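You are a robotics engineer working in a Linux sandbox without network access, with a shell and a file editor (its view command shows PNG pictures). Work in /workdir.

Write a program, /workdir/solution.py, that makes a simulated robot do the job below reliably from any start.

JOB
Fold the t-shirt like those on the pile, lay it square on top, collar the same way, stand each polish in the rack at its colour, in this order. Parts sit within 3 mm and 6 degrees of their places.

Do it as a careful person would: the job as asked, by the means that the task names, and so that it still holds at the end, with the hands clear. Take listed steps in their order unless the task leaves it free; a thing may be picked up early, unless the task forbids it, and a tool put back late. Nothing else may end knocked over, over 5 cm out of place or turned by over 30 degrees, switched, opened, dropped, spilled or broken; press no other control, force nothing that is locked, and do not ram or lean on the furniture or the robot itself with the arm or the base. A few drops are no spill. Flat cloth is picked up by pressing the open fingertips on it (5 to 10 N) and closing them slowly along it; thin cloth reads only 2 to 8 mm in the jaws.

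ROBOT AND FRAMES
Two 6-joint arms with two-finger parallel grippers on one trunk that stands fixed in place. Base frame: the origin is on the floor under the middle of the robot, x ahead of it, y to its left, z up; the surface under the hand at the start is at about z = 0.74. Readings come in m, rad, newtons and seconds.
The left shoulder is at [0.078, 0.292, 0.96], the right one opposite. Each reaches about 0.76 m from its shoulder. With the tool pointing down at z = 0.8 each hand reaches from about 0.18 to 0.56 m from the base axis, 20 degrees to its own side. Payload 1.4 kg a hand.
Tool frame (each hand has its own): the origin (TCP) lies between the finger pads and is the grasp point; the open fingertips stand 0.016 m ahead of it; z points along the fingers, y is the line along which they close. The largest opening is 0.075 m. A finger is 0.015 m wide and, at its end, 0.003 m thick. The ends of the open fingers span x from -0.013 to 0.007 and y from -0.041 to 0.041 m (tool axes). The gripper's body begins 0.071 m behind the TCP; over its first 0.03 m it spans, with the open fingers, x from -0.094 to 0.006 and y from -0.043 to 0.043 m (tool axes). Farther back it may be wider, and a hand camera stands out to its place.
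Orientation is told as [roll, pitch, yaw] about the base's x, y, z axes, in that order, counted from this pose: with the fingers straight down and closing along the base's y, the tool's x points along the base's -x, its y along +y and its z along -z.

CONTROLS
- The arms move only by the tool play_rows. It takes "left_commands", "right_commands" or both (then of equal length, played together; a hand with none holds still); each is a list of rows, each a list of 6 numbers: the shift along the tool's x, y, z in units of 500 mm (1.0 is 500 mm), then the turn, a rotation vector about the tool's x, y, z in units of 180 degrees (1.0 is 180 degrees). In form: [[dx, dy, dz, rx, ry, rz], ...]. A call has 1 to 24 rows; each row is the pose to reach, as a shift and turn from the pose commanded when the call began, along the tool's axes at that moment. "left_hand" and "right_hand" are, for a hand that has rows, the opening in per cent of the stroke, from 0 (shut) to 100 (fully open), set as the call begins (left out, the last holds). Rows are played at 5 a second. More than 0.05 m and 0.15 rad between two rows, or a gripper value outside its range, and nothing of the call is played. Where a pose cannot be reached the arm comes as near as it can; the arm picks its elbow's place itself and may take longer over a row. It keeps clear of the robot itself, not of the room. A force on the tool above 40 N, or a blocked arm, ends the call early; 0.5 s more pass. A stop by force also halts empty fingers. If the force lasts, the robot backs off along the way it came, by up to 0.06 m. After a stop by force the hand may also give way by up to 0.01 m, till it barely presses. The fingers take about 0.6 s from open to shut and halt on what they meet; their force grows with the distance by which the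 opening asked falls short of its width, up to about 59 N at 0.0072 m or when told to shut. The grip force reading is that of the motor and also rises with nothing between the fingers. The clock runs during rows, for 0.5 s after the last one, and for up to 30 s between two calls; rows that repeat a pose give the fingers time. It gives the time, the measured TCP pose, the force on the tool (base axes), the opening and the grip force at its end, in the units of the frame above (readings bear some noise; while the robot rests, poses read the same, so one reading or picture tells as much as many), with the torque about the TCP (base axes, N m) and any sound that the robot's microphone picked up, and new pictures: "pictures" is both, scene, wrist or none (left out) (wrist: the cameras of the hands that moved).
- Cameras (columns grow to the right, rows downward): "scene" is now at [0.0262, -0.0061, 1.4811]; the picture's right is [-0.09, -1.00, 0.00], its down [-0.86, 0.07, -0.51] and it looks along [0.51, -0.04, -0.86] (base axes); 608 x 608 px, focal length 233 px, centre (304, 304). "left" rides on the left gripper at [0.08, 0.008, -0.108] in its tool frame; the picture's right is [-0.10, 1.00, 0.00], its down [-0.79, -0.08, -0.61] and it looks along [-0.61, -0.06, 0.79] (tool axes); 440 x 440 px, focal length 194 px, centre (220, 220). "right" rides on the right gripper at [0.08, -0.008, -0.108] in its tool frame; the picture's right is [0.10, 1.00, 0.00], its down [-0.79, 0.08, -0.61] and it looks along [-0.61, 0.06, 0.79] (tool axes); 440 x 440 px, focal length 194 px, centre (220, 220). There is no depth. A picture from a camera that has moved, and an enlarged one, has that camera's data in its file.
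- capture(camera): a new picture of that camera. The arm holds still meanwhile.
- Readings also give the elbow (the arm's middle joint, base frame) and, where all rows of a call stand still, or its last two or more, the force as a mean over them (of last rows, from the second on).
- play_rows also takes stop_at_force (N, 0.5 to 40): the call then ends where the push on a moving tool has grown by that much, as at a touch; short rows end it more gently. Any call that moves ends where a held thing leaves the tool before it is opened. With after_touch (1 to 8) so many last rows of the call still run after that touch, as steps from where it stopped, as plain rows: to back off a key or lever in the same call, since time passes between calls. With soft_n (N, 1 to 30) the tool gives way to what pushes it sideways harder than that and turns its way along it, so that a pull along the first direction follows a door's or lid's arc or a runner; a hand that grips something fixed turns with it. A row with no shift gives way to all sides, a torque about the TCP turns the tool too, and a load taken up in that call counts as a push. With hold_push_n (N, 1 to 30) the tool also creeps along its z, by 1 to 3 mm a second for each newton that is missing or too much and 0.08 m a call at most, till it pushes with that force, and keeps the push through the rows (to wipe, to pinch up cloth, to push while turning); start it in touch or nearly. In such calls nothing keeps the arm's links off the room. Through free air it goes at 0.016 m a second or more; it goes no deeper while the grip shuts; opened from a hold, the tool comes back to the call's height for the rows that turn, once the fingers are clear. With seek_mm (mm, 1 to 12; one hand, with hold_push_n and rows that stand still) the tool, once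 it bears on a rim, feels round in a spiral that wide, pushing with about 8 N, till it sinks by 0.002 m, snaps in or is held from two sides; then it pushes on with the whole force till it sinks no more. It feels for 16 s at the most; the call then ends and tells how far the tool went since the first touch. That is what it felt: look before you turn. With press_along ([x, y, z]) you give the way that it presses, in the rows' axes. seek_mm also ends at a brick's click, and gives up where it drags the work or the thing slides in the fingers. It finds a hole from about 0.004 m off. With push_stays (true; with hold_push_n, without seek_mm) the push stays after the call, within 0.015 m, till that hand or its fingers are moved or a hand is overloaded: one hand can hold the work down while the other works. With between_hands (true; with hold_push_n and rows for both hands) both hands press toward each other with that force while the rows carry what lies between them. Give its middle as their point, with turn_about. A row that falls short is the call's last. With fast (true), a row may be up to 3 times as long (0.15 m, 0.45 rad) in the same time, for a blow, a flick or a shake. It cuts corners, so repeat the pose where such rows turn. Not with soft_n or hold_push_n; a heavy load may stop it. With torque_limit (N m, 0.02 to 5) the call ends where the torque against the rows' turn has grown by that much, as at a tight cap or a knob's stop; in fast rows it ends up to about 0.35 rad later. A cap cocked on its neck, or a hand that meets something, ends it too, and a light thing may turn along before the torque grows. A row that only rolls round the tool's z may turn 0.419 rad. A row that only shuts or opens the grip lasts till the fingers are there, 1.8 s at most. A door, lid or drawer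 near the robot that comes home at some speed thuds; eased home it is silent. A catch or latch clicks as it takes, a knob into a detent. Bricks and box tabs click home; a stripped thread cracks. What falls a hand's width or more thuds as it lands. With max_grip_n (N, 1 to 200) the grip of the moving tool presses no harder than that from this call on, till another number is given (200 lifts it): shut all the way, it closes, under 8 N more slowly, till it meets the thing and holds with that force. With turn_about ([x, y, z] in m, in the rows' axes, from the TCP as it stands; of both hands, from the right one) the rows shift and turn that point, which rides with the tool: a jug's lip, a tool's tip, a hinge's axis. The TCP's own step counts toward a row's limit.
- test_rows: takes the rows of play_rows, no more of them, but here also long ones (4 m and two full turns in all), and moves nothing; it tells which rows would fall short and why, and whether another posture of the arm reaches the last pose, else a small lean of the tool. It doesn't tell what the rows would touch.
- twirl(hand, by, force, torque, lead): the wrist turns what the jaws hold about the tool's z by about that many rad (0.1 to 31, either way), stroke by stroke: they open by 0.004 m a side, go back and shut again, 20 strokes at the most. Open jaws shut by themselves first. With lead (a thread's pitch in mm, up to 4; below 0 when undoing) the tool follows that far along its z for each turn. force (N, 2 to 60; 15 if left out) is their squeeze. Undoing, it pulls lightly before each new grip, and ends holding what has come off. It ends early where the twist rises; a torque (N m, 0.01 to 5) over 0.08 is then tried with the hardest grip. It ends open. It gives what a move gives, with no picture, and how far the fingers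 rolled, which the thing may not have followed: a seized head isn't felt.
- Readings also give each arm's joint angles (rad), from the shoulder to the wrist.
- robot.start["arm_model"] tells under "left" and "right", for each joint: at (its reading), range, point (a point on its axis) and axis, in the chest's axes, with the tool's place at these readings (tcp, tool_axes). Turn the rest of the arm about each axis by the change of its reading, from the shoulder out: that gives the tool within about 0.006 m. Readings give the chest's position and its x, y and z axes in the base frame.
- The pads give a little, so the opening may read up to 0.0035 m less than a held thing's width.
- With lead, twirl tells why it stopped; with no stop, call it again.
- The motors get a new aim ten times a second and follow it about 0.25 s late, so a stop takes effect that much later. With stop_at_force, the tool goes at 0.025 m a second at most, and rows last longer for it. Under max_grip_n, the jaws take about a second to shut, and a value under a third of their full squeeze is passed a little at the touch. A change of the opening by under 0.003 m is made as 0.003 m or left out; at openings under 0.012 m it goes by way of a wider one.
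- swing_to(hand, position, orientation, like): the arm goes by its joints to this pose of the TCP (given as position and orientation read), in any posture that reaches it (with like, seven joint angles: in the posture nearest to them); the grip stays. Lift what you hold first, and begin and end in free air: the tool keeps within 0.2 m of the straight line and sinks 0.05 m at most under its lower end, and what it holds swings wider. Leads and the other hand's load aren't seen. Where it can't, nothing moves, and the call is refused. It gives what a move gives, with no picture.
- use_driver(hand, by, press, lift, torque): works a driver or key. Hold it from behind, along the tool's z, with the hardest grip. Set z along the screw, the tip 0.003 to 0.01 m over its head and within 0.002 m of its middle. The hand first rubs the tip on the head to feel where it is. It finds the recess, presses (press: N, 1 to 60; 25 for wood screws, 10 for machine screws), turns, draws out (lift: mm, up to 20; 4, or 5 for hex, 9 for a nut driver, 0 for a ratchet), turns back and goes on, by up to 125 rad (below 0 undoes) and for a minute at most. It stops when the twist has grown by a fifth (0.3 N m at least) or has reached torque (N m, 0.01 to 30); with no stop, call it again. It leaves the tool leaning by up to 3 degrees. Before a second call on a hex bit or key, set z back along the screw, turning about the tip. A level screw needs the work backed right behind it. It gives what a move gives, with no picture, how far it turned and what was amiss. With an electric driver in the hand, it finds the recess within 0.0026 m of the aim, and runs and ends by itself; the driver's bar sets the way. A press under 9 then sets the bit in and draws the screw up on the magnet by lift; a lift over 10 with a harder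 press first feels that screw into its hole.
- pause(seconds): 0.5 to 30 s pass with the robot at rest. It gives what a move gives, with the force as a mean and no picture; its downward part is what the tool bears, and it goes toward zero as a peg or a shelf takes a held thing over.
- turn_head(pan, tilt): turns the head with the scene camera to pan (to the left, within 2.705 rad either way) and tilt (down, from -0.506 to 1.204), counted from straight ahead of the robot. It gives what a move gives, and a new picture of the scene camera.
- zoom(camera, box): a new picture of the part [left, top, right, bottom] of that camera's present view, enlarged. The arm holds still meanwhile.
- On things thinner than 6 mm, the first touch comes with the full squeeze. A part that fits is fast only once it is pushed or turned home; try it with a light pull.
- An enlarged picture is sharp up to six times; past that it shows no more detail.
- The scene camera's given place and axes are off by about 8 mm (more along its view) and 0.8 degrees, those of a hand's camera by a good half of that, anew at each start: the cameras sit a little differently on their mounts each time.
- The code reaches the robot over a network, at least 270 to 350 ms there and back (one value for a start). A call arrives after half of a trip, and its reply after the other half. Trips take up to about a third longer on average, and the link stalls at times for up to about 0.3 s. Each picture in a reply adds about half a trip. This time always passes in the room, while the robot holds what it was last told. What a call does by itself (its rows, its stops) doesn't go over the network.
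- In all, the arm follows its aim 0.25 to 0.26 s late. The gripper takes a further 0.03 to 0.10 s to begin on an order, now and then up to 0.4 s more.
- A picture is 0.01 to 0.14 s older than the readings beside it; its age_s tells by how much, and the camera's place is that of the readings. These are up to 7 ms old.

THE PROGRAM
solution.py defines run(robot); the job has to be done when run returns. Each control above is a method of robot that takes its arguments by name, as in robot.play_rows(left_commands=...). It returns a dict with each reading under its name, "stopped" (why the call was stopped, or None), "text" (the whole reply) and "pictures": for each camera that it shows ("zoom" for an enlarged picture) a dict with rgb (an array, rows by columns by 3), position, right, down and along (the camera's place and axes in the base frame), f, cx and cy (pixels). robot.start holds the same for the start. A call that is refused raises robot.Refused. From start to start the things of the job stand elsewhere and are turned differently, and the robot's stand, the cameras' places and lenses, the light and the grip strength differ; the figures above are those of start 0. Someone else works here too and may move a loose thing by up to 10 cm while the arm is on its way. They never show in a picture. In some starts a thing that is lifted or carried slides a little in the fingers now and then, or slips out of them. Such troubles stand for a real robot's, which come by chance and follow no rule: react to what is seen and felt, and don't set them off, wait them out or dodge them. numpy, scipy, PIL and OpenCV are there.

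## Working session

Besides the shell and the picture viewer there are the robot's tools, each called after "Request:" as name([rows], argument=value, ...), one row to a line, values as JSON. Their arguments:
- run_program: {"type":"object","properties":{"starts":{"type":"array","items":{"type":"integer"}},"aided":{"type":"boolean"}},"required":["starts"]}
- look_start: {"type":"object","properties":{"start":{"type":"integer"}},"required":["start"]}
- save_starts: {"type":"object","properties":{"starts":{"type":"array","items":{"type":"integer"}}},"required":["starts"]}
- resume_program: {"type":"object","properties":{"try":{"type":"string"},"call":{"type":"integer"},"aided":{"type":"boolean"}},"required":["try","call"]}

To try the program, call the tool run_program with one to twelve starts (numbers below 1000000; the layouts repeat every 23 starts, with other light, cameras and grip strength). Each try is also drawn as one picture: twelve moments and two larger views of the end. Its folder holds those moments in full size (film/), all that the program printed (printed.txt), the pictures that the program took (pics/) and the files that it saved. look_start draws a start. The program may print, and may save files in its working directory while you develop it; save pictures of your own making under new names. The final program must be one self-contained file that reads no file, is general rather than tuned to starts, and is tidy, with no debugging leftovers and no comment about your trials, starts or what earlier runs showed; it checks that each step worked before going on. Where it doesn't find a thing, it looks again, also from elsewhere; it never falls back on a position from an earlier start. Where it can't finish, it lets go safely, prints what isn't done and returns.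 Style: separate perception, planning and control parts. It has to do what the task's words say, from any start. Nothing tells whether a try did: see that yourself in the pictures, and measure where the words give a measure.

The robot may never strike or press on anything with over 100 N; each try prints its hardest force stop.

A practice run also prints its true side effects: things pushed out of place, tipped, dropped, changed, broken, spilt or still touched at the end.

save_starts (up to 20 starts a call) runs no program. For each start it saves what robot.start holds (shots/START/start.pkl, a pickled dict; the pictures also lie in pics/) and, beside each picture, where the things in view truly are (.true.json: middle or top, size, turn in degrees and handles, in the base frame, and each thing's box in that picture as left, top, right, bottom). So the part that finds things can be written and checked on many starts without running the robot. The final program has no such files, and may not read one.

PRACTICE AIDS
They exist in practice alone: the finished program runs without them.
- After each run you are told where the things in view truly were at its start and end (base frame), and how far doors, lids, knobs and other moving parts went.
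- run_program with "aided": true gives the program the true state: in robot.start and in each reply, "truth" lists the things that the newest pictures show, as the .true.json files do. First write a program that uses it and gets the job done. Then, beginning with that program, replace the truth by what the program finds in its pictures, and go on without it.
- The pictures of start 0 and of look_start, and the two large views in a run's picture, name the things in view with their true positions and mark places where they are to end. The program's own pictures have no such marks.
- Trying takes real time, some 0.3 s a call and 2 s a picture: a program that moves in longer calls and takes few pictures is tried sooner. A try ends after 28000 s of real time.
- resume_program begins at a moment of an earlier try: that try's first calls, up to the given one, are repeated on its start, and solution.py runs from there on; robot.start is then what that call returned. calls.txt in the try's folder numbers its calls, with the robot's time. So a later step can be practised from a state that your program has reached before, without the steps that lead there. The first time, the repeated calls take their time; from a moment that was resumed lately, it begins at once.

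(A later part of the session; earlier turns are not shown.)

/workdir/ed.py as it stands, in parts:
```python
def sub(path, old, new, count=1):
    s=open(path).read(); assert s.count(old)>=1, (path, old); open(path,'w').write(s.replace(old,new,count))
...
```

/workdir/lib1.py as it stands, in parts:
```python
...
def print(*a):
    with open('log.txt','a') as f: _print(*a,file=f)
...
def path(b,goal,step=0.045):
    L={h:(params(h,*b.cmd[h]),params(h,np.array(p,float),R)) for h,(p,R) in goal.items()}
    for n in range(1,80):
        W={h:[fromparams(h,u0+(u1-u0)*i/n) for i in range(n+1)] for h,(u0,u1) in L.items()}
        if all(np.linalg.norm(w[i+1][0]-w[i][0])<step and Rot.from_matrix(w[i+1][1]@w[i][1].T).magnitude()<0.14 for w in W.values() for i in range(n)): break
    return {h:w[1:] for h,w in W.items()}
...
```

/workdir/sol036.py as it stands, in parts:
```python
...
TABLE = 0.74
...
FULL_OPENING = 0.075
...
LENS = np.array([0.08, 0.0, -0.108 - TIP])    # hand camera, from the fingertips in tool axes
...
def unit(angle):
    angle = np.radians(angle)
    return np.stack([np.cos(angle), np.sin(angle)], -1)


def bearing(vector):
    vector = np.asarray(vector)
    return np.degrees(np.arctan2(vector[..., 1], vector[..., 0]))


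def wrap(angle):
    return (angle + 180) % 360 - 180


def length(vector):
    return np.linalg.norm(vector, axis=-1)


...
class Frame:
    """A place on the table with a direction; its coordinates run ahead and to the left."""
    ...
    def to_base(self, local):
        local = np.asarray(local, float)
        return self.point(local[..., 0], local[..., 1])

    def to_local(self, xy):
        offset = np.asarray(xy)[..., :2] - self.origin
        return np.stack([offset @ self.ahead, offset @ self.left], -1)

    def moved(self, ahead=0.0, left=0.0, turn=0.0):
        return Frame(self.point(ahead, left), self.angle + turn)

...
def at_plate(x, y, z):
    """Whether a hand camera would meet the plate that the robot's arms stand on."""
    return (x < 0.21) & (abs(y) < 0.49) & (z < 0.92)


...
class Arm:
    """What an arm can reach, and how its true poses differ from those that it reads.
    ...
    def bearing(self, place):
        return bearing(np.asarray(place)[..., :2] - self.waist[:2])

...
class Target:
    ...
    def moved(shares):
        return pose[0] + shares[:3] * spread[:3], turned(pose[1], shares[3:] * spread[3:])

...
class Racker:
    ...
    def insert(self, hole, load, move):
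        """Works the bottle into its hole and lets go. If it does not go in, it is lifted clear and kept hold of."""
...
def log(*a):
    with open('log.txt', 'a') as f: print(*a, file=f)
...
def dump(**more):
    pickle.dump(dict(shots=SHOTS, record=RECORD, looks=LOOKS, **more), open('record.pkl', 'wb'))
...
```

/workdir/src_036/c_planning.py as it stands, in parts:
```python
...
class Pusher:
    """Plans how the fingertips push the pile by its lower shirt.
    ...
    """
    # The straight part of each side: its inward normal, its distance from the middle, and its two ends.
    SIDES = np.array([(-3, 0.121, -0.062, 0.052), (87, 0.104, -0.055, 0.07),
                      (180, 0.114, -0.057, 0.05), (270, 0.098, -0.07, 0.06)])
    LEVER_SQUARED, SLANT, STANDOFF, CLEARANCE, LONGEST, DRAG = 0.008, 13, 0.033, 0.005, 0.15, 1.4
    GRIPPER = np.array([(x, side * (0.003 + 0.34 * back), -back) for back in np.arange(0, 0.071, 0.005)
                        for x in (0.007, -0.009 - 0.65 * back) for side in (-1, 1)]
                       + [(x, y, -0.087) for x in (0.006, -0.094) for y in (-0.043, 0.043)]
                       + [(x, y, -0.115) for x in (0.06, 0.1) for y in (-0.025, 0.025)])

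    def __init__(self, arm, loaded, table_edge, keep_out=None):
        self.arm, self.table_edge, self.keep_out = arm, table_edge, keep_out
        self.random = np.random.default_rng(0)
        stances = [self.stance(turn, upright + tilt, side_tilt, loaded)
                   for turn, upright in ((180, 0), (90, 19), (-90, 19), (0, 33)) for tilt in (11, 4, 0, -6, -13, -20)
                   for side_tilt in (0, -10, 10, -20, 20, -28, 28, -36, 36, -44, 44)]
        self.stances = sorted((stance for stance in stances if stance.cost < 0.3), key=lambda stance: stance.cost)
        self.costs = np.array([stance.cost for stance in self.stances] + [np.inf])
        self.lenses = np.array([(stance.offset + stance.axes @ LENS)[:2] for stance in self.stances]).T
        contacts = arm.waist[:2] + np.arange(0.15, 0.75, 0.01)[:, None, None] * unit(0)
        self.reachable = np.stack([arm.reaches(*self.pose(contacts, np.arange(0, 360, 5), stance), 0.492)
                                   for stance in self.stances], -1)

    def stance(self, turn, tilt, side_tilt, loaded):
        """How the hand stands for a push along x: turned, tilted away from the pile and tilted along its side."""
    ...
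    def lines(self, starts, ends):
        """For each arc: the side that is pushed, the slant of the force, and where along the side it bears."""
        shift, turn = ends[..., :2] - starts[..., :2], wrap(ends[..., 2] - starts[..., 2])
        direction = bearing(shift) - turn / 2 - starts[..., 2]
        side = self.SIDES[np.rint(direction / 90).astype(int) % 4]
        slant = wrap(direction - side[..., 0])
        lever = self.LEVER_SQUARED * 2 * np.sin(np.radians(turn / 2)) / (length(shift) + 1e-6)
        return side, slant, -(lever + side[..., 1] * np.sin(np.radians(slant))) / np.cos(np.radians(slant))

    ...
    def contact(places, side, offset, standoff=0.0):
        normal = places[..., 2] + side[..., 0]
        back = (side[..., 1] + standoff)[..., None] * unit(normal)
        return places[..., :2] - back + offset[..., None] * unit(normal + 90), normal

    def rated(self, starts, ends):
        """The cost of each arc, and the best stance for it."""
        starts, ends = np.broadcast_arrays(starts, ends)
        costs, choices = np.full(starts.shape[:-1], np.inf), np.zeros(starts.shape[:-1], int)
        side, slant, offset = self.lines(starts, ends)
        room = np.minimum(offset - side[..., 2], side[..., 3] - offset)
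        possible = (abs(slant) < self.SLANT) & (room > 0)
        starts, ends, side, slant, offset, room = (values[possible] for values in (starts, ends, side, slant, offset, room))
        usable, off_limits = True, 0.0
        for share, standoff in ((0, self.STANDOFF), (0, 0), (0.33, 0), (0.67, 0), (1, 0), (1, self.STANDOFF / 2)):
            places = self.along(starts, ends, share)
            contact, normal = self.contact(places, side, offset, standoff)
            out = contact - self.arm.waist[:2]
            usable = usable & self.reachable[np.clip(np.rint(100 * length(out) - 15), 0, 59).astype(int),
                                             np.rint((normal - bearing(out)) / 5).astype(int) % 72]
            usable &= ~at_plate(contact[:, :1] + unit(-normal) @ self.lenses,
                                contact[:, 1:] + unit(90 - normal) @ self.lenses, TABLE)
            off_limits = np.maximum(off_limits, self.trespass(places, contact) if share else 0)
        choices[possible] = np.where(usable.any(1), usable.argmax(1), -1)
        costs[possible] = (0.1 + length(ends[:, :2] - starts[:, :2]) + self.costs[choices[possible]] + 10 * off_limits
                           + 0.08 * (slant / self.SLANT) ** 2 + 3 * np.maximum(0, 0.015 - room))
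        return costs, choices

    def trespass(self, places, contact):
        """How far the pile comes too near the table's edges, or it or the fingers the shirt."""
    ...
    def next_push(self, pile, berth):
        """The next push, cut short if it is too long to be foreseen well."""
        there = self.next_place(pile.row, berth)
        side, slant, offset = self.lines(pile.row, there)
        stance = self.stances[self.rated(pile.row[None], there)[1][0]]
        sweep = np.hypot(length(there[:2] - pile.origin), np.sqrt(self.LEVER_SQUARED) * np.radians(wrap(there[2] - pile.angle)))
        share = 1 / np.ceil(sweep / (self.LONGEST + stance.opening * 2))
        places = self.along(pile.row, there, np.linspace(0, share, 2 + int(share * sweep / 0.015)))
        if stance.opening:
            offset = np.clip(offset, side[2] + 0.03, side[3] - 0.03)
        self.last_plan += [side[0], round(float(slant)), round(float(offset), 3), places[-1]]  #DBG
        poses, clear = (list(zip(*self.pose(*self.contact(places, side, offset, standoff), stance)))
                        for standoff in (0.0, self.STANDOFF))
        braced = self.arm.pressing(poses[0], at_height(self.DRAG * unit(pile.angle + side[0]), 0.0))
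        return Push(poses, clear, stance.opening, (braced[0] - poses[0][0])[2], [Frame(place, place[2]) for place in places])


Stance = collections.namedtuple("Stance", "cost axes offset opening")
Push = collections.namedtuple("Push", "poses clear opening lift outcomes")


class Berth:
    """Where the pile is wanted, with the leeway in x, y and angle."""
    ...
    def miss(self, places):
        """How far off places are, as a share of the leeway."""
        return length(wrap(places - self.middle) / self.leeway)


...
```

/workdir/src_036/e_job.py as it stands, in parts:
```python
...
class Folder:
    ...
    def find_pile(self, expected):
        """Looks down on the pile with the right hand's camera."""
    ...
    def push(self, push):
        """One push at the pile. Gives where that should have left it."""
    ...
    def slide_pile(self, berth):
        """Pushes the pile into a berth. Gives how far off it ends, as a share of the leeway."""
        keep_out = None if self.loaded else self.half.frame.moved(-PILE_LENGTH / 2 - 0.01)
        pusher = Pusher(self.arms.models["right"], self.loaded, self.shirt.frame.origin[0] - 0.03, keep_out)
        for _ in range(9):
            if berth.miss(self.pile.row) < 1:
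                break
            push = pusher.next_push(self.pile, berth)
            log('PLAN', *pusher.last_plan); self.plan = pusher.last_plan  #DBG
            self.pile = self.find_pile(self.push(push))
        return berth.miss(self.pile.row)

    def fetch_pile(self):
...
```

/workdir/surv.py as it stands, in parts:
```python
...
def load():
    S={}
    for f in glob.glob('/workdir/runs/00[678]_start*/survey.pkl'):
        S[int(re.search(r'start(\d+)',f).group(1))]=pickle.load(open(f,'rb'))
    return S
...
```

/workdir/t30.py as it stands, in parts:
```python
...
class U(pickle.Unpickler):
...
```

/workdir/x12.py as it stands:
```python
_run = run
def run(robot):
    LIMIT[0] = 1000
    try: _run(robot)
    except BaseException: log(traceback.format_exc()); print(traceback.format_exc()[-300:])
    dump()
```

```bash
cd /workdir; python3 - <<'E'
from PIL import Image
im=Image.open('runs/036_start3011/film/08_446s.png'); print(im.size); w,h=im.size
im.crop((int(.6*w),int(.4*h),w,int(.8*h))).resize((800,800),Image.LANCZOS).save('m.png')
from t30 import U
import numpy as np
r=U(open('runs/036_start3011/record.pkl','rb')).load()
for tag,aim,err,rep in r['record']:
    if 395<rep['clock']<402 or 479<rep['clock']<485: print(rep['clock'],tag,rep['right_position'],rep['right_orientation'],rep['right_joint angles'],rep['right_wrist_torque'],rep.get('right_elbow'))
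r=U(open('runs/034_start19/record.pkl','rb')).load()
for tag,aim,err,rep in r['record']:
    if 333<rep['clock']<342: print(rep['clock'],tag,rep['right_position'],rep['right_orientation'],rep['right_joint angles'],rep['right_wrist_torque'],err['right'][6:9])
E
grep -n "^ 33[0-9]\.\|^ 34[0-2]\." -B1 runs/034_start19/log.txt | cut -c1-140
```

```text
(640, 400)
396.4 push:1569 [0.1509, -0.5398, 0.7609] [0.058, 0.159, -2.74] [-1.482, 0.394, 0.0, 2.412, 0.328, 1.401, 1.264] [-0.1, 0.04, -0.03] [0.0711, -0.4211, 1.2041]
399.9 shove:1328 [0.1715, -0.535, 0.7613] [0.07, 0.141, -2.757] [-1.393, 0.368, 0.0, 2.449, 0.284, 1.417, 1.374] [-0.03, -0.02, -0.04] [0.08, -0.4129, 1.2061]
401.2 push:1573 [0.1504, -0.5375, 0.7652] [0.058, 0.161, -2.747] [-1.484, 0.372, 0.0, 2.421, 0.344, 1.401, 1.269] [0.07, 0.12, -0.04] [0.07, -0.416, 1.206]
480.4 shove:1328 [0.1795, -0.5264, 0.7613] [0.063, 0.157, -2.749] [-1.361, 0.363, 0.0, 2.464, 0.281, 1.405, 1.395] [0.0, 0.02, -0.02] [0.0841, -0.4111, 1.207]
481.8 shove:1328 [0.1944, -0.5115, 0.7633] [0.096, 0.171, -2.843] [-1.295, 0.293, 0.0, 2.58, 0.176, 1.398, 1.564] [0.5, -0.02, 0.4] [0.0861, -0.3929, 1.213]
482.9 shove:1337 [0.1957, -0.5106, 0.7639] [0.112, 0.145, -2.834] [-1.271, 0.272, 0.0, 2.597, 0.161, 1.428, 1.58] [1.22, 0.2, 0.82] [0.087, -0.3871, 1.2141]
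484.4 push:1573 [0.165, -0.518, 0.7682] [0.08, 0.18, -2.859] [-1.433, 0.284, 0.0, 2.557, 0.248, 1.382, 1.436] [-0.04, -0.01, -0.1] [0.0731, -0.393, 1.2128]
333.6 go:1287 [0.3675, -0.3341, 0.7678] [-0.459, 0.005, 0.478] [0.164, 0.524, 0.0, 2.196, 0.276, 2.007, -0.347] [0.04, 0.08, 0.02] [-0.00372662  0.00529839  0.00798625]
335.1 push:1559 [0.3669, -0.334, 0.7508] [-0.459, 0.007, 0.478] [0.166, 0.579, 0.0, 2.204, 0.213, 2.007, -0.347] [0.01, 0.05, 0.0] [-0.00372662  0.00529839  0.00798625]
336.3 shove:1318 [0.3799, -0.361, 0.749] [-0.461, 0.009, 0.482] [0.079, 0.602, 0.0, 2.173, 0.182, 1.995, -0.445] [-0.1, -0.02, -0.01] [-0.00372662  0.00529839  0.00798625]
339.6 shove:1318 [0.3991, -0.3755, 0.7495] [-0.431, 0.025, 0.398] [0.019, 0.672, 0.0, 2.018, 0.307, 1.977, -0.415] [0.03, 0.03, 0.0] [-0.00372662  0.00529839  0.00798625]
341.0 push:1563 [0.378, -0.3448, 0.7506] [-0.459, 0.016, 0.431] [0.124, 0.616, 0.0, 2.131, 0.262, 2.011, -0.34] [0.07, 0.02, 0.03] [-0.00372662  0.00529839  0.00798625]
268-PLAN 0.251 0.291 0.408 9 270.0 1 0.028 [ 0.4448 -0.5426 10.4042]
269: 333.6 go:1287 r17 p [ 0.375 -0.339  0.769] err [1 0 1] rot [0 0 0] F [0 0 4] gap 0.0 42 
270: 335.1 push:1559 r3 p [ 0.374 -0.339  0.752] err [1 0 2] rot [0 0 0] F [ 0 -1  1] gap 0.0 42 
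271: 336.3 shove:1318 r2 p [ 0.387 -0.366  0.75 ] err [-2  2  1] rot [0 0 0] F [ 0  2 -1] gap 0.0 42 
272-SHORT [ 2.2 -2.1 -3.9] 3.0
273: 339.6 shove:1318 r3 p [ 0.405 -0.381  0.75 ] err [-16  21   3] rot [1 2 4] F [1 0 0] gap 0.0 42 
274: 341.0 push:1563 r3 p [ 0.385 -0.35   0.752] err [-1 -1 -3] rot [0 0 0] F [ 0 -1  0] gap 0.0 42 
```

View /workdir/m.png

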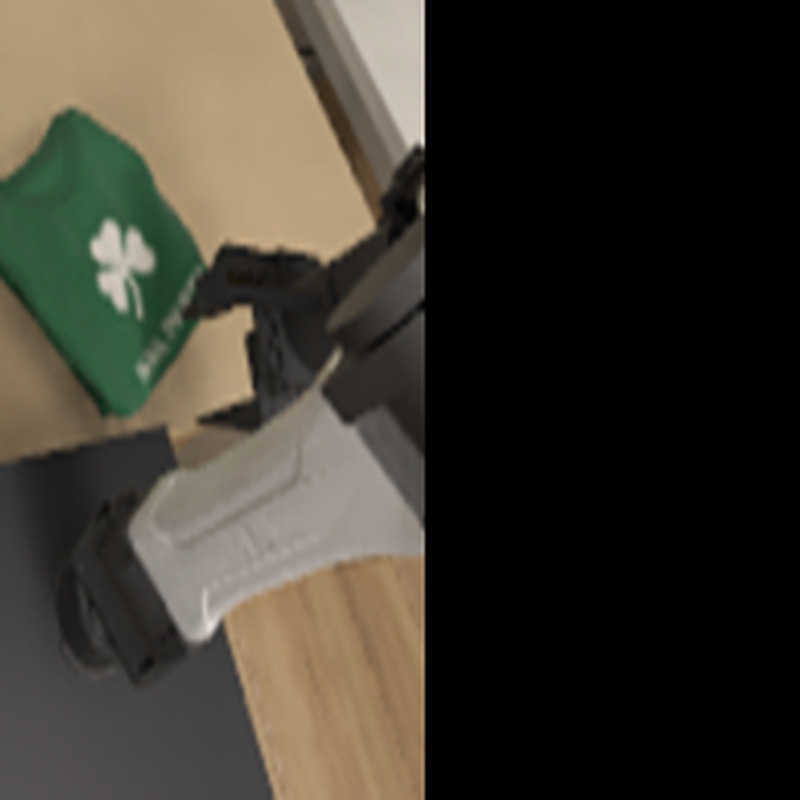

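```bash
cd /workdir; cat > t48.py <<'E'
import sys,glob,numpy as np,os,re
os.chdir('/tmp'); sys.path.insert(0,'/workdir'); import solution as S
from t30 import U
def pushes(runs='03[146]'):
  out=[]
  for d in sorted(glob.glob(f'/workdir/runs/{runs}_start*')):
    L=open(d+'/log.txt').read().split('\n'); pile=None; loaded=False; plan=None; edge=None
    try: rec=[x[3]['push'] for x in U(open(d+'/record.pkl','rb')).load()['record'] if 'push' in x[3]]
    except Exception: rec=[]
    n=0
    for l in L:
        if l.startswith('SHIRT'): edge=float(re.search(r'F\(([-\d.]+)',l)[1])-0.03
        if l.startswith('HANGS') and pile is not None: loaded=True
        if l.startswith('PLAN'): m=re.search(r'9 (-?[\d.]+) (-?\d+) (-?[\d.]+) \[(.*)\]',l); plan=(float(m[1]),int(m[2]),float(m[3]),np.array(m[4].split(),float))
        if l.startswith('REACHED'): reached=tuple(map(int,l.split()[1:]))
        if l.startswith('PILE F'):
            p=np.array(re.search(r'F\((.*?)\)',l)[1].split(','),float)
            if plan is not None:
                r=[x for x in rec if np.allclose(x[2],pile,atol=0.06) and np.allclose(x[3][-1],plan[3],atol=2e-4)]
                out.append(dict(run=d[14:17]+'/'+d[23:],loaded=loaded,start=pile,plan=plan,end=p,reached=reached,edge=edge,opening=r[0][1] if r else -1,poses=r[0][0] if r else None)); plan=None
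            pile=p
  return out
if __name__=='__main__':
  P=pushes()
  import pickle; pickle.dump(P,open('/workdir/pushes.pkl','wb'))
  import collections; g=collections.defaultdict(list)
  for p in P:
    side,slant,off,e=p['plan']; F=S.Frame(p['start'],p['start'][2]+side)
    a=np.r_[1000*F.to_local(e),S.wrap(e[2]-p['start'][2])]; b=np.r_[1000*F.to_local(p['end']),S.wrap(p['end'][2]-p['start'][2])]
    g[(p['loaded'],side,p['opening'])].append(np.r_[a,b-a,p['reached'][0]<p['reached'][1]])
  for k in sorted(g):
    v=np.array(g[k]); ok=v[v[:,6]==0]; print(k,len(v),'short',int(v[:,6].sum()),'plan',np.round(ok[:,:3].mean(0)),'err',np.round(ok[:,3:6].mean(0),1),'sd',np.round(ok[:,3:6].std(0),1),'turn gain',np.round((ok[:,5]*ok[:,2]).sum()/(ok[:,2]**2).sum(),2))
  c=collections.Counter((p['run'],p['loaded']) for p in P)
  for ld in (False,True): print(ld,sorted(v for k,v in c.items() if k[1]==ld))
  for p in P:
    if p['poses'] is None: continue
    side=p['plan'][0]; q=p['poses'][0]; st=q[0][:2]-0.033*S.unit(p['start'][2]+side)
    body=np.array([pp[0]+pp[1]@[x,y,-0.1] for pp in p['poses'] for x in (0.006,-0.094) for y in (-0.05,0.05)])
    dist=np.hypot(np.maximum(0,body[:,0]-0.159),np.maximum(0,abs(body[:,1])-0.431)).min()
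    if st[0]-p['edge']<0.05 or dist<0.06 or p['reached'][0]<p['reached'][1]: print(p['run'],p['loaded'],side,p['opening'],'edge',round(st[0]-p['edge'],3),'plate',round(dist,3),p['reached'])
E
python3 t48.py
```

```text
Traceback (most recent call last):
  File "/workdir/t48.py", line 24, in <module>
    P=pushes()
  File "/workdir/t48.py", line 14, in pushes
    if l.startswith('PLAN'): m=re.search(r'9 (-?[\d.]+) (-?\d+) (-?[\d.]+) \[(.*)\]',l); plan=(float(m[1]),int(m[2]),float(m[3]),np.array(m[4].split(),float))
                                                                                                                                 ~~~~~~~~^^^^^^^^^^^^^^^^^^^^
ValueError: could not convert string to float: '0.004]'
```

```bash
cd /workdir; grep -h "^PLAN" runs/031_start0/log.txt | head -2; sed -i "s/def pushes(runs='03\[146\]')/def pushes(runs='03[46]')/" t48.py; python3 t48.py
```

```text
PLAN inf 0.686 0.76 9 87.0 -12 -0.019 [180.     -6.    -44.      0.004] [ 0.4598 -0.4642 37.5576]
PLAN inf 0.568 0.676 9 87.0 -1 -0.032 [180.    -13.    -28.      0.009] [ 0.3823 -0.4085 61.5194]
(False, -3.0, 0.0) 1 short 0 plan [ 67.  -9. -34.] err [-2.7 -5.2  3.5] sd [0. 0. 0.] turn gain -0.1
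(False, -3.0, 0.075) 26 short 0 plan [86. 23. 23.] err [ 5.9 -3.9 -1.9] sd [4.9 6.4 3.9] turn gain -0.12
(False, 87.0, 0.0) 38 short 2 plan [87. 19. 32.] err [-2.4  8.1  1.9] sd [5.5 3.6 2.5] turn gain 0.05
(False, 87.0, 0.075) 1 short 0 plan [86. 20. 35.] err [-16.3  12.   -0.6] sd [0. 0. 0.] turn gain -0.02
(False, 180.0, 0.075) 8 short 0 plan [56.  7. 19.] err [0.1 9.9 1.2] sd [2.2 3.5 0.7] turn gain 0.04
(True, -3.0, 0.0) 2 short 0 plan [58. 21. 14.] err [-13.2   3.1   2.4] sd [4.7 1.5 4.4] turn gain 0.27
(True, -3.0, 0.075) 24 short 6 plan [ 38.  -1. -13.] err [-4.6 -1.6  4.5] sd [6.3 2.3 2.7] turn gain -0.31
(True, 87.0, 0.0) 2 short 0 plan [15. -0.  2.] err [-11.9  -0.3  -1.7] sd [1.6 0.1 1.2] turn gain -0.78
(True, 87.0, 0.075) 2 short 0 plan [ 45.  -7. -20.] err [ 3.6 -2.7 -0.2] sd [0.8 1.  0.7] turn gain 0.02
(True, 180.0, 0.0) 6 short 1 plan [ 84. -20. -32.] err [-14.1  -5.    5.1] sd [18.5  6.7  9.7] turn gain -0.23
(True, 180.0, 0.075) 19 short 0 plan [ 94. -21. -36.] err [ 1.9 -4.2  6.5] sd [4.9 7.2 2.8] turn gain -0.18
(True, 270.0, 0.0) 23 short 1 plan [ 98. -34. -31.] err [-0.9 -1.4 -5. ] sd [3.7 4.7 3.1] turn gain 0.15
(True, 270.0, 0.075) 14 short 0 plan [ 89. -22. -20.] err [-0.5 -1.9 -4.5] sd [7.1 7.  1.5] turn gain 0.11
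False [2, 2, 2, 3, 3, 3, 3, 3, 3, 3, 3, 3, 3, 3, 3, 3, 3, 3, 3, 3, 3, 4, 4, 6]
True [2, 2, 2, 3, 3, 3, 3, 3, 3, 3, 3, 3, 3, 4, 4, 4, 4, 4, 4, 4, 5, 7, 7, 9]
034/12 True -3.0 0.075 edge 0.041 plate 0.063 (3, 3)
034/13 True 180.0 0.0 edge 0.282 plate 0.288 (3, 8)
034/15 True -3.0 0.075 edge 0.072 plate 0.047 (4, 4)
034/16 True 270.0 0.075 edge 0.102 plate 0.037 (12, 12)
034/19 True 270.0 0.0 edge 0.047 plate 0.052 (6, 6)
034/19 True 270.0 0.0 edge 0.139 plate 0.182 (1, 6)
034/2 False -3.0 0.075 edge 0.044 plate 0.124 (6, 6)
034/2 True -3.0 0.075 edge -0.002 plate 0.057 (3, 3)
034/22 True -3.0 0.075 edge 0.074 plate 0.042 (4, 4)
034/3 True -3.0 0.075 edge 0.018 plate 0.052 (4, 4)
034/5 True -3.0 0.075 edge 0.172 plate 0.059 (6, 6)
034/6 True -3.0 0.075 edge 0.033 plate 0.048 (3, 3)
036/3000 False 87.0 0.0 edge 0.282 plate 0.315 (3, 6)
036/3000 False 87.0 0.0 edge 0.307 plate 0.311 (3, 9)
036/3000 True -3.0 0.075 edge 0.054 plate 0.049 (4, 4)
036/3002 True -3.0 0.075 edge 0.041 plate 0.053 (4, 4)
036/3003 True -3.0 0.075 edge 0.032 plate 0.05 (4, 4)
036/3004 True -3.0 0.075 edge 0.112 plate 0.042 (6, 6)
036/3005 True -3.0 0.0 edge 0.056 plate 0.059 (2, 2)
036/3011 False -3.0 0.075 edge 0.023 plate 0.074 (10, 10)
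036/3011 True -3.0 0.075 edge -0.012 plate 0.026 (0, 2)
036/3011 True -3.0 0.075 edge -0.011 plate 0.026 (0, 2)
036/3011 True -3.0 0.075 edge -0.011 plate 0.026 (0, 2)
036/3011 True -3.0 0.075 edge -0.011 plate 0.026 (2, 2)
036/3011 True -3.0 0.075 edge -0.01 plate 0.027 (2, 2)
036/3011 True -3.0 0.075 edge -0.01 plate 0.027 (0, 2)
036/3011 True -3.0 0.075 edge -0.009 plate 0.026 (0, 2)
036/3011 True -3.0 0.075 edge -0.009 plate 0.027 (0, 2)
```

```bash
cd /workdir; cat > t49.py <<'E'
import sys,glob,numpy as np,os,re,pickle,collections
os.chdir('/tmp'); sys.path.insert(0,'/workdir'); import solution as S
P=pickle.load(open('/workdir/pushes.pkl','rb')); g=collections.defaultdict(list)
for p in P:
    if p['reached'][0]<p['reached'][1] or (p['run']=='036/3011' and p['loaded'] and p['plan'][0]==-3): continue
    side,slant,off,e=p['plan']; F=S.Frame(p['start'],p['start'][2]+side)
    a=np.r_[1000*F.to_local(e),S.wrap(e[2]-p['start'][2])]; b=np.r_[1000*F.to_local(p['end']),S.wrap(p['end'][2]-p['start'][2])]
    g[(p['loaded'],side,p['opening'])].append(np.r_[a,b-a,slant,1000*off])
for k in sorted(g):
    v=np.array(g[k])
    if len(v)<5: continue
    X=np.c_[np.hypot(v[:,0],v[:,1])/100,v[:,2]/30]; print(k,len(v))
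    for j,n in ((3,'fwd'),(4,'lat'),(5,'turn')):
        c=np.linalg.solve(X.T@X+0.05*np.eye(2),X.T@v[:,j]); print('   ',n,'per 100mm, per 30deg',c.round(1),'res',(v[:,j]-X@c).std().round(1),'raw rms',np.sqrt((v[:,j]**2).mean()).round(1))
for k in ((True,-3.0,0.075),(True,180.0,0.075),(True,180.0,0.0)): print(k); print(np.array(g[k]).round().astype(int))
E
python3 t49.py
```

```text
(False, -3.0, 0.075) 26
    fwd per 100mm, per 30deg [4.1 1.1] res 5.5 raw rms 7.7
    lat per 100mm, per 30deg [-9.7  5.4] res 4.7 raw rms 7.5
    turn per 100mm, per 30deg [  6.3 -10.4] res 1.8 raw rms 4.3
(False, 87.0, 0.0) 36
    fwd per 100mm, per 30deg [ 1.6 -4.5] res 4.9 raw rms 6.0
    lat per 100mm, per 30deg [8.7 0.4] res 2.4 raw rms 8.9
    turn per 100mm, per 30deg [11.1 -7.6] res 1.5 raw rms 3.2
(False, 180.0, 0.075) 8
    fwd per 100mm, per 30deg [ 2.6 -3. ] res 1.9 raw rms 2.2
    lat per 100mm, per 30deg [16.9 -0. ] res 1.2 raw rms 10.5
    turn per 100mm, per 30deg [ 4.2 -2.2] res 0.7 raw rms 1.3
(True, -3.0, 0.075) 16
    fwd per 100mm, per 30deg [-6.3 -1.3] res 5.6 raw rms 6.1
    lat per 100mm, per 30deg [3.8 7.2] res 1.6 raw rms 3.0
    turn per 100mm, per 30deg [ 3.2 -6.6] res 1.5 raw rms 5.3
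(True, 180.0, 0.0) 5
    fwd per 100mm, per 30deg [20.8 30.7] res 9.1 raw rms 23.2
    lat per 100mm, per 30deg [6.2 9.9] res 4.1 raw rms 8.4
    turn per 100mm, per 30deg [-11.8 -15. ] res 5.6 raw rms 11.0
(True, 180.0, 0.075) 19
    fwd per 100mm, per 30deg [10.2  6.8] res 4.7 raw rms 5.3
    lat per 100mm, per 30deg [11.4 13.2] res 6.2 raw rms 8.3
    turn per 100mm, per 30deg [ 0.6 -5. ] res 2.0 raw rms 7.1
(True, 270.0, 0.0) 22
    fwd per 100mm, per 30deg [1.7 2.7] res 3.5 raw rms 3.8
    lat per 100mm, per 30deg [-1.5 -0.2] res 4.7 raw rms 4.9
    turn per 100mm, per 30deg [-6.3 -1.5] res 2.7 raw rms 5.8
(True, 270.0, 0.075) 14
    fwd per 100mm, per 30deg [ 1.  -0.1] res 6.9 raw rms 7.1
    lat per 100mm, per 30deg [-2.1  0.2] res 6.8 raw rms 7.2
    turn per 100mm, per 30deg [-4.2 -0.4] res 2.1 raw rms 4.7
(True, -3.0, 0.075)
[[ 28   1 -11  -6  -1   2   8  22]
 [ 48  -2 -16   2  -3   6   5  22]
 [ 43   0 -17  -6  -3   7   9  22]
 [ 34   0 -12  -8  -1   4   5  22]
 [ 42  -1 -14  -7  -1   4   5  22]
 [ 40  -2 -13  -8   2   3   4  22]
 [ 71  -8 -30   6  -6   9   8  22]
 [ 30  -1  -9  -4   0   3   3  22]
 [ 43   0 -20  -9  -2   6  10  22]
 [ 31   0 -11   0  -3   5   6  22]
 [ 14   0   5  -3   0  -4  -1 -32]
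 [ 38   1 -16  -8  -2   4   9  22]
 [ 38   1 -16  -7  -1   6   9  22]
 [ 73 -12 -32   7  -8   8   7  22]
 [ 39  -3  -8   5   1   6   0  22]
 [ 31   1 -11  -4  -1   2   7  22]]
(True, 180.0, 0.075)
[[120 -32 -37   3  -4   6   3  20]
 [ 92 -25 -40   8   5   9   5  20]
 [ 88 -17 -39  -1  -7   6   9  20]
 [ 63  -8 -27 -12  -5   3   6  20]
 [ 97 -14 -35   3  -5   4   9  20]
 [102 -22 -39   4  -5   4   7  20]
 [ 74  -5 -28   3  -4   4  10  20]
 [ 84 -12 -30   5  -3   4   7  20]
 [104 -34 -43  -1  -7  10   3  20]
 [ 64  -6 -22   4   2   5   6  20]
 [ 86 -10 -35  -3 -14  12  11  20]
 [115 -30 -37   3  -6   8   4  20]
 [ 66  -6 -23   8   3   3   6  20]
 [135 -52 -49  -3 -11  10   4  20]
 [ 61  -2 -24   2  -3   4  10  20]
 [101 -21 -34   1  -6   7   5  20]
 [ 98 -20 -31  11  17   4   4  20]
 [115 -29 -43   3 -11   8   8  20]
 [118 -50 -65  -1 -16  11   9  20]]
(True, 180.0, 0.0)
[[ 67  -7 -22 -11  -1   0   5  35]
 [ 29   0  -9   3   1  -2   4  36]
 [107 -38 -54 -46  -5  23   8  50]
 [117 -25 -24   4  -1  -3   0  28]
 [ 99 -29 -52 -20 -18   7  10  50]]
```

```bash
cd /workdir; cat > t50.py <<'E'
import sys,glob,numpy as np,os,re,pickle,collections
os.chdir('/tmp'); sys.path.insert(0,'/workdir'); import solution as S
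P=pickle.load(open('/workdir/pushes.pkl','rb')); g=collections.defaultdict(list)
def parts(s,e,side):
    sh=e[:2]-s[:2]; t=S.wrap(e[2]-s[2]); sl=S.wrap(S.bearing(sh)-t/2-s[2]-side); return 2*np.sin(np.radians(t/2))/S.length(sh),sl,S.length(sh)
D={-3:.121,87:.104,180:.114,270:.098}
for p in P:
    if p['reached'][0]<p['reached'][1] or (p['run']=='036/3011' and p['loaded'] and p['plan'][0]==-3): continue
    side,slant,off,e=p['plan']; k,sl,ch=parts(p['start'],e,side); k2,sl2,ch2=parts(p['start'],p['end'],side)
    if ch<0.03: continue
    o=lambda k,sl:-(0.008*k+D[side]*np.sin(np.radians(sl)))/np.cos(np.radians(sl))
    g[(side,p['opening'],p['loaded'])].append((k,sl,1000*o(k,sl),k2,sl2,1000*o(k2,sl2),1000*off,1000*ch))
for k in sorted(g):
    v=np.array(g[k]); print(k,len(v),'curv/slant/offset plan',v[:,:3].mean(0).round(1),'real',v[:,3:6].mean(0).round(1),'sd',v[:,3:6].std(0).round(1),'diff sd',(v[:,3:6]-v[:,:3]).std(0).round(1),'cmd',v[:,6].mean().round())
for k in ((-3.0,0.075,False),(87.0,0.0,False),(270.0,0.0,True)): v=np.array(g[k]); print(k); print(v[v[:,0].argsort()][::2].round(1))
E
python3 t50.py
```

```text
(-3.0, 0.0, False) 1 curv/slant/offset plan [-8.6  9.2 50. ] real [-7.9  2.6 58. ] sd [0. 0. 0.] diff sd [0. 0. 0.] cmd 50.0
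(-3.0, 0.0, True) 1 curv/slant/offset plan [  3.8  10.4 -52.8] real [  5.5  13.6 -75. ] sd [0. 0. 0.] diff sd [0. 0. 0.] cmd -53.0
(-3.0, 0.075, False) 22 curv/slant/offset plan [  4.9  -1.2 -37.3] real [  4.1  -2.8 -27.5] sd [ 0.9  5.3 10.9] diff sd [0.7 4.8 8.6] cmd -31.0
(-3.0, 0.075, True) 13 curv/slant/offset plan [-6.4  6.5 38.2] real [-4.9  1.4 36.3] sd [1.6 2.5 9.5] diff sd [1.  2.9 6. ] cmd 22.0
(87.0, 0.0, False) 36 curv/slant/offset plan [  6.2  -4.5 -41.3] real [  6.5  -0.1 -51.7] sd [1.1 1.9 8.3] diff sd [0.5 2.  4.1] cmd -41.0
(87.0, 0.075, False) 1 curv/slant/offset plan [  6.8  -4.5 -46.7] real [  7.7   7.4 -75.8] sd [0. 0. 0.] diff sd [0. 0. 0.] cmd -25.0
(87.0, 0.075, True) 1 curv/slant/offset plan [-7.7  3.1 56.2] real [-7.4  1.2 56.8] sd [0. 0. 0.] diff sd [0. 0. 0.] cmd 40.0
(180.0, 0.0, True) 4 curv/slant/offset plan [-6.5  5.8 40.6] real [-6.6 -5.9 65.8] sd [ 1.7  9.1 29.6] diff sd [ 0.7 11.7 20.4] cmd 41.0
(180.0, 0.075, False) 6 curv/slant/offset plan [  6.4  -4.6 -42.5] real [  6.5   4.6 -61.4] sd [0.2 1.  1.1] diff sd [0.2 0.4 1.2] cmd -27.0
(180.0, 0.075, True) 19 curv/slant/offset plan [-6.4  6.7 38. ] real [-5.1  1.3 38.5] sd [ 1.   4.8 12.9] diff sd [ 0.6  5.  10.3] cmd 20.0
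(270.0, 0.0, True) 22 curv/slant/offset plan [-5.1 -3.5 46.7] real [-5.9 -1.9 50.4] sd [ 1.6  5.  11.1] diff sd [0.5 2.1 5.4] cmd 47.0
(270.0, 0.075, True) 12 curv/slant/offset plan [-3.6  0.1 28.8] real [-4.4  1.3 32.8] sd [ 4.3  3.2 32.7] diff sd [ 0.7  4.6 10.6] cmd 22.0
(-3.0, 0.075, False)
[[  2.    9.6 -36.4   2.    7.  -31.2 -32.  176.2]
 [  2.9   7.7 -39.7   2.9   4.6 -33.3 -32.  180.9]
 [  3.4  -2.8 -21.4   2.9  -6.5  -9.9 -21.   44.6]
 [  3.9   7.4 -47.1   3.8   1.7 -34.2 -32.  169.8]
 [  5.1  -4.1 -32.6   4.1  -6.4 -19.3 -32.  105.3]
 [  5.4  -5.4 -31.9   3.9  -2.5 -26.  -32.  101.4]
 [  5.6  -2.6 -39.2   4.2 -13.4  -5.8 -32.   38.8]
 [  5.6  -5.8 -33.    4.4  -4.9 -24.6 -32.   90.1]
 [  6.   -5.1 -37.7   5.4  -5.3 -32.1 -32.   78.8]
 [  6.5  -3.8 -44.2   5.   -4.9 -29.9 -32.   58.8]
 [  7.1  -5.9 -44.4   5.    2.4 -45.2 -32.  114.9]]
(87.0, 0.0, False)
[[  4.2  -4.2 -26.2   4.6   1.1 -38.6 -26.   83.5]
 [  4.4  -2.9 -30.3   5.7   1.  -47.7 -30.  133.7]
 [  5.1  -1.4 -38.    6.    1.6 -51.3 -38.   65.2]
 [  5.2  -3.4 -35.6   5.6  -0.4 -43.8 -36.  103.8]
 [  5.3  -1.5 -40.    5.3   1.  -43.8 -40.   99.7]
 [  5.5  -2.2 -39.8   5.2   1.  -43.5 -40.   74. ]
 [  5.5  -2.6 -39.8   6.1  -1.7 -45.4 -40.   69.2]
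 [  5.6  -2.8 -39.6   6.2   0.6 -50.4 -40.   66.2]
 [  5.7  -3.  -40.4   6.2   3.2 -55.7 -40.   66.7]
 [  5.8  -5.9 -35.6   6.5  -1.2 -50.  -36.  130.9]
 [  5.9  -3.8 -40.8   6.5   1.7 -55.2 -41.  122.4]
 [  6.   -4.3 -40.4   6.1   0.3 -49.1 -40.   68.7]
 [  6.2  -4.5 -41.9   6.9  -1.5 -52.3 -42.   85.3]
 [  6.6  -7.3 -39.9   7.6  -1.3 -58.  -40.  135.2]
 [  7.5  -4.9 -51.7   8.3  -3.8 -59.8 -52.   80.9]
 [  8.   -5.5 -54.    7.9   1.2 -65.  -54.   75.6]
 [  8.5  -7.8 -54.5   8.3  -0.2 -66.1 -55.   65.9]
 [  8.6  -7.9 -55.    8.5  -3.3 -62.1 -55.   65.6]]
(270.0, 0.0, True)
[[ -8.2   8.9  50.8  -9.4   9.   60.2  51.  108.5]
 [ -7.1   0.3  56.1  -8.2   3.9  58.7  56.   93.8]
 [ -6.2  -5.6  59.8  -7.   -4.5  64.2  60.  111.7]
 [ -5.5   0.1  44.1  -6.6   7.7  39.8  44.  111.1]
 [ -5.2  -5.5  51.4  -6.1  -2.9  53.4  51.  129.2]
 [ -5.2  -0.2  41.6  -6.    0.2  47.8  42.  128.4]
 [ -4.7  -5.1  46.2  -5.2  -2.8  46.6  46.   87.4]
 [ -4.5 -12.3  58.   -6.1 -11.7  70.4  58.  115. ]
 [ -4.1  -2.   35.9  -4.5  -2.6  40.1  36.   84.8]
 [ -3.8  -5.2  39.6  -5.6  -5.8  54.5  40.  112.3]
 [ -2.7 -12.9  44.5  -3.6  -9.9  46.3  45.   94.1]]
```

```bash
cd /workdir; python3 - <<'E'
from ed import *
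sub('src/c_planning.py','''        self.lenses = np.array([(stance.offset + stance.axes @ LENS)[:2] for stance in self.stances]).T
''','''        self.bulges = np.array([[(stance.offset + stance.axes @ point)[:2] for stance in self.stances]
                                for point in self.BULGES]).transpose(0, 2, 1)
        self.sides = np.c_[self.SIDES, np.zeros(4)]
''')
sub('src/c_planning.py','''                       + [(x, y, -0.115) for x in (0.06, 0.1) for y in (-0.025, 0.025)])
''','''                       + [(x, y, -0.115) for x in (0.06, 0.1) for y in (-0.025, 0.025)])
    BULGES = [LENS] + [(x, y, -0.1) for x in (-0.082, -0.006) for y in (-0.038, 0.038)]  # kept from the robot's plate
''')
sub('src/c_planning.py','''        side = self.SIDES[np.rint(direction / 90).astype(int) % 4]''','''        side = self.sides[np.rint(direction / 90).astype(int) % 4]''')
sub('src/c_planning.py','''            usable &= ~at_plate(contact[:, :1] + unit(-normal) @ self.lenses,
                                contact[:, 1:] + unit(90 - normal) @ self.lenses, TABLE)
            off_limits = np.maximum(off_limits, self.trespass(places, contact) if share else 0)
''','''            near = np.nonzero((contact[:, 0] < 0.36) & usable.any(1))[0]
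            usable[near] &= ~at_plate(contact[near, :1] + unit(-normal[near]) @ self.bulges,
                                      contact[near, 1:] + unit(90 - normal[near]) @ self.bulges, TABLE).any(0)
            overhang = self.table_edge + 0.005 + FULL_OPENING / 2 * abs(unit(normal)[:, 1]) - contact[:, 0]
            off_limits = np.maximum(off_limits, np.maximum(overhang, self.trespass(places, contact) if share else 0))
''')
sub('src/c_planning.py','''                           + 0.08 * (slant / self.SLANT) ** 2 + 3 * np.maximum(0, 0.015 - room))''','''                           + 0.08 * (slant / self.SLANT) ** 2 + 3 * np.maximum(0, 0.015 - room) + side[:, 4])''')
sub('src/c_planning.py','''        return Push(poses, clear, stance.opening, (braced[0] - poses[0][0])[2], [Frame(place, place[2]) for place in places])
''','''        return Push(poses, clear, stance.opening, (braced[0] - poses[0][0])[2], [Frame(place, place[2]) for place in places])

    def learn(self, push, pile):
        """If a push has hardly moved the pile, other sides of it are preferred from now on."""
        start, end = push.outcomes[0], push.outcomes[-1]
        if length(pile.origin - start.origin) < 0.3 * length(end.origin - start.origin):
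            self.sides[self.sides[:, 0] == self.lines(start.row, end.row)[0][0], 4] += 0.15
''')
sub('src/e_job.py','''            self.pile = self.find_pile(self.push(push))
''','''            self.pile = self.find_pile(self.push(push))
            pusher.learn(push, self.pile)
''')
E
./mk.sh x12.py
cat > t51.py <<'E'
import sys,glob,numpy as np,os,re,pickle,collections,time,importlib
os.chdir('/tmp'); sys.path.insert(0,'/workdir'); S=importlib.import_module(sys.argv[1]); S.log=lambda *a:None
homes={}
for d in glob.glob('/workdir/runs/03[146]_start*'):
    t=open(d+'/log.txt').read(); s=int(d.split('start')[1])%23
    homes[s]=(np.array(re.search(r'PILE F\((.*?)\)',t)[1].split(','),float),float(re.search(r'SHIRT F\(([-\d.]+)',t)[1])-0.03)
E_={(-3,1):([4,1],[-9.7,5.4],[6.3,-10.4],[5.5,4.7,1.8]),(87,0):([1.6,-4.5],[8.7,.4],[11,-7.6],[5,2.4,1.5]),(180,1):([2.6,-3],[17,0],[4.2,-2.2],[3,3,1.5])}
EL={(-3,1):([-6.3,-1.3],[3.8,7.2],[3.2,-6.6],[5.6,2,1.5]),(180,0):([-5,8],[0,5],[0,-6],[12,5,6]),(180,1):([10,6.8],[11.4,13.2],[.6,-5],[4.7,6.2,2]),(270,0):([1.7,2.7],[-1.5,0],[-6.3,-1.5],[3.5,4.7,2.7]),(270,1):([1,0],[-2,0],[-4.2,-.4],[7,7,2])}
rng=np.random.default_rng(int(sys.argv[2]))
def do(pile,push,side,loaded):
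    e=push.outcomes[-1]; F=S.Frame(pile.origin,pile.angle+side); a=1000*F.to_local(e.origin); t=S.wrap(e.angle-pile.angle); x=np.array([S.length(a)/100,t/30])
    k=(int(side),int(push.opening>0)); m=(EL if loaded else E_).get(k) or (E_ if loaded else EL).get(k) or ([-5,0],[0,0],[0,-3],[6,5,3])
    err=np.array(m[:3])@x+rng.normal(size=3)*m[3]*min(1,0.4+x[0])*1.2
    return S.Frame(F.to_base((a+err[:2])/1000),pile.angle+t+err[2])
def risk(pile,push,side,edge):
    st=push.clear[0]; tips=min((st[0]+st[1]@[0,y,0])[0] for y in (-push.opening/2,push.opening/2))
    body=np.array([pp[0]+pp[1]@[x,y,-0.1] for pp in push.poses+push.clear[:1] for x in (0.006,-0.094) for y in (-0.05,0.05)])
    return tips-edge,np.hypot(np.maximum(0,body[:,0]-0.159),np.maximum(0,abs(body[:,1])-0.431)).min()
def slide(pu,pile,berth,loaded,edge):
    sides=[]; worst=np.array([9.,9.])
    for n in range(9):
        if berth.miss(pile.row)<1: break
        try: push=pu.next_push(pile,berth)
        except S.Trouble: sides.append('X'); break
        side=pu.last_plan[4]; sides.append(f'{int(side)}{"o" if push.opening else "c"}'); worst=np.minimum(worst,risk(pile,push,side,edge)); pile=do(pile,push,side,loaded)
    return pile,sides,worst
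arm=S.Arm('right'); tot=[]
for s in ([int(a) for a in sys.argv[3:]] or sorted(homes)):
    h,edge=homes[s]; home=S.Frame(h,h[2]); t0=time.time(); stage=S.Berth(S.PILE_STAGE,S.STAGE_LEEWAY); hb=S.Berth(home,S.HOME_LEEWAY)
    p,a,w1=slide(S.Pusher(arm,False,edge,S.Frame((0.508,-0.058),72).moved(-0.132)),home,stage,False,edge); m1=stage.miss(p.row)
    p,b,w2=slide(S.Pusher(arm,True,edge),p,hb,True,edge); tot.append((len(a),len(b)))
    print(s,h.round(2),round(edge,2),' '.join(a),f'({m1:.1f}) |',' '.join(b),f'({hb.miss(p.row):.1f})',(1000*np.minimum(w1,w2)).round(),round(time.time()-t0),flush=True)
print(np.mean(tot,0))
E
(timeout 550 python3 t51.py solution 1 > /tmp/a.txt &  timeout 550 python3 t51.py sol036 1 > /tmp/b.txt; wait); cat /tmp/a.txt /tmp/b.txt
```

```text
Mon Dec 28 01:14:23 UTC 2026
0 [ 0.47 -0.57  6.  ] 0.23 87c 180o -3c -3o 87o (0.3) | 180o 270c 270c (0.4) [56. 59.] 18
1 [  0.43  -0.57 -12.1 ] 0.18 87c 87c -3o (0.9) | 180o 270c 270o (0.9) [79. 76.] 17
2 [ 0.42 -0.56 -3.  ] 0.23 87c 87c -3o (0.6) | 180o 270c 270o (0.7) [18. 73.] 16
3 [ 0.44 -0.6  -5.4 ] 0.23 87c 87c -3o (0.6) | 180o 270c 270o 87c 270o (0.6) [31. 74.] 20
4 [  0.43  -0.62 -14.2 ] 0.18 87c 87c -3o (0.5) | 180o 270c 270o (0.6) [85. 82.] 19
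5 [  0.46  -0.58 -28.7 ] 0.18 87c 87c (1.0) | -3o 270c 270c 270c (0.6) [103.  54.] 10
6 [  0.4   -0.56 -17.  ] 0.18 87c 87c -3o -3o 180o (0.2) | 180o -3o 270c 270o (0.5) [19. 69.] 27
7 [ 0.4  -0.56 23.3 ] 0.18 87c -3o (0.7) | 180o -3o 270c (0.9) [12. 72.] 19
8 [ 0.44 -0.62  2.7 ] 0.23 87c 180o -3c -3o 87o (0.4) | 180o 270c 270c X (1.3) [57. 63.] 25
9 [  0.52  -0.58 -18.7 ] 0.23 87c 87c 87c (0.2) | -3o 270c 270c 270c -3c (1.0) [83. 62.] 11
10 [ 0.45 -0.49  8.5 ] 0.23 87c 180o -3o (0.8) | 180o -3o 270c (0.5) [ 1. 60.] 16
11 [ 0.49 -0.57 31.3 ] 0.18 -3c 87c 87c 87c (0.4) | 180o -3o 270c 270c (0.8) [61. 62.] 14
12 [ 0.4  -0.56  3.3 ] 0.18 87c 87c -3o (0.7) | 180o 270c -3c (0.4) [48. 34.] 23
13 [ 0.43 -0.49  4.2 ] 0.23 87c -3o 180o (0.6) | 180o 270c (0.6) [41. 74.] 14
14 [ 0.51 -0.56 -9.1 ] 0.23 87c 87c -3o (0.3) | -3o 270c 270c 270o (0.7) [75. 60.] 12
15 [  0.41  -0.54 -12.6 ] 0.18 87c 87c -3o (0.6) | 180o -3o 270c 270o (0.8) [20. 41.] 18
16 [  0.39  -0.53 -11.6 ] 0.18 87c 180o -3o (0.4) | 180o 270o (0.7) [36. 47.] 20
17 [ 0.48 -0.57  3.  ] 0.23 87c 87c -3o (0.2) | 180o 270c 270c (0.8) [45. 62.] 7
18 [ 0.41 -0.54  4.1 ] 0.18 87c 180o -3o (0.9) | 180o 180o -3o 270c (0.1) [18. 72.] 9
19 [ 0.44 -0.55 10.3 ] 0.23 87c 180o -3o (0.9) | 180o 270c 87c 270o (0.6) [61. 75.] 8
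20 [ 0.4  -0.54  5.2 ] 0.18 87c -3o (0.6) | 180o 270c (1.0) [39. 41.] 6
21 [ 0.35 -0.5  -0.8 ] 0.18 87o -3o (1.0) | 180o 270o (0.5) [ 4. 19.] 6
22 [ 0.44 -0.56 -3.2 ] 0.18 87c 87c -3o (0.8) | 180o 270c 270o (0.5) [93. 70.] 7
[3.1304 3.3478]
0 [ 0.47 -0.57  6.  ] 0.23 87c 180o -3c -3o 87o (0.3) | 180o 270c 270c (0.4) [56. 59.] 16
1 [  0.43  -0.57 -12.1 ] 0.18 87c 87c -3o (0.9) | 180o 270c 270o (0.9) [79. 76.] 11
2 [ 0.42 -0.56 -3.  ] 0.23 87c 87c -3o (0.6) | 180o 270c 270o (0.7) [18. 73.] 12
3 [ 0.44 -0.6  -5.4 ] 0.23 87c 87c -3o (0.6) | 180o 270c 270o 87c 270o (0.6) [31. 74.] 14
4 [  0.43  -0.62 -14.2 ] 0.18 87c 87c -3o (0.5) | 180o 270c 270o (0.6) [85. 82.] 12
5 [  0.46  -0.58 -28.7 ] 0.18 87c 87c (1.0) | -3o 270c 270c 270c (0.6) [103.  51.] 10
6 [  0.4   -0.56 -17.  ] 0.18 87c 87c -3o -3o 180o (0.2) | 180o -3o 270c 270o (0.5) [17. 63.] 18
7 [ 0.4  -0.56 23.3 ] 0.18 87c -3o (0.7) | 180o 180o -3o 270c (0.4) [ 6. 82.] 11
8 [ 0.44 -0.62  2.7 ] 0.23 87c 180o -3o 87o (0.6) | 180o -3o 270c 270c 270o (0.5) [ 1. 66.] 17
9 [  0.52  -0.58 -18.7 ] 0.23 87c 87c 87c (0.9) | -3o 270c 270c 270c (0.9) [88. 56.] 14
10 [ 0.45 -0.49  8.5 ] 0.23 87c 180o -3o (0.9) | 180o -3o 270c (0.3) [ 0. 59.] 12
11 [ 0.49 -0.57 31.3 ] 0.18 -3c 87c 87c (0.4) | 180o 270c (1.0) [105.  48.] 12
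12 [ 0.4  -0.56  3.3 ] 0.18 87c 87c -3o (0.5) | 180o -3o 270c 87c (0.5) [13. 62.] 13
13 [ 0.43 -0.49  4.2 ] 0.23 87c -3o -3o 180o (0.4) | 180o -3o 270o (0.5) [-23.  27.] 15
14 [ 0.51 -0.56 -9.1 ] 0.23 87c 87c (0.8) | -3o 270c 270c 270o (0.7) [69. 49.] 12
15 [  0.41  -0.54 -12.6 ] 0.18 87c 87c -3o (0.6) | 180o -3o 270c 270o (0.9) [20. 41.] 14
16 [  0.39  -0.53 -11.6 ] 0.18 87c 180o -3o (0.4) | 180o 270o (0.7) [36. 47.] 13
17 [ 0.48 -0.57  3.  ] 0.23 87c 87c -3o (0.2) | 180o 270c 270c (0.8) [45. 62.] 14
18 [ 0.41 -0.54  4.1 ] 0.18 87c 180o -3o (0.9) | 180o 180o -3o 270c (0.3) [ 4. 65.] 13
19 [ 0.44 -0.55 10.3 ] 0.23 87c 180o -3o (0.9) | 180o 270c 87c 270o (0.6) [61. 75.] 13
20 [ 0.4  -0.54  5.2 ] 0.18 87c -3o (0.6) | 180o 270c (1.0) [39. 27.] 8
21 [ 0.35 -0.5  -0.8 ] 0.18 87o -3o (1.0) | 180o 270o (0.5) [ 4. 20.] 9
22 [ 0.44 -0.56 -3.2 ] 0.18 87c 87c -3o (0.8) | 180o 270c 270o (0.5) [93. 70.] 13
[3.0435 3.3913]
```

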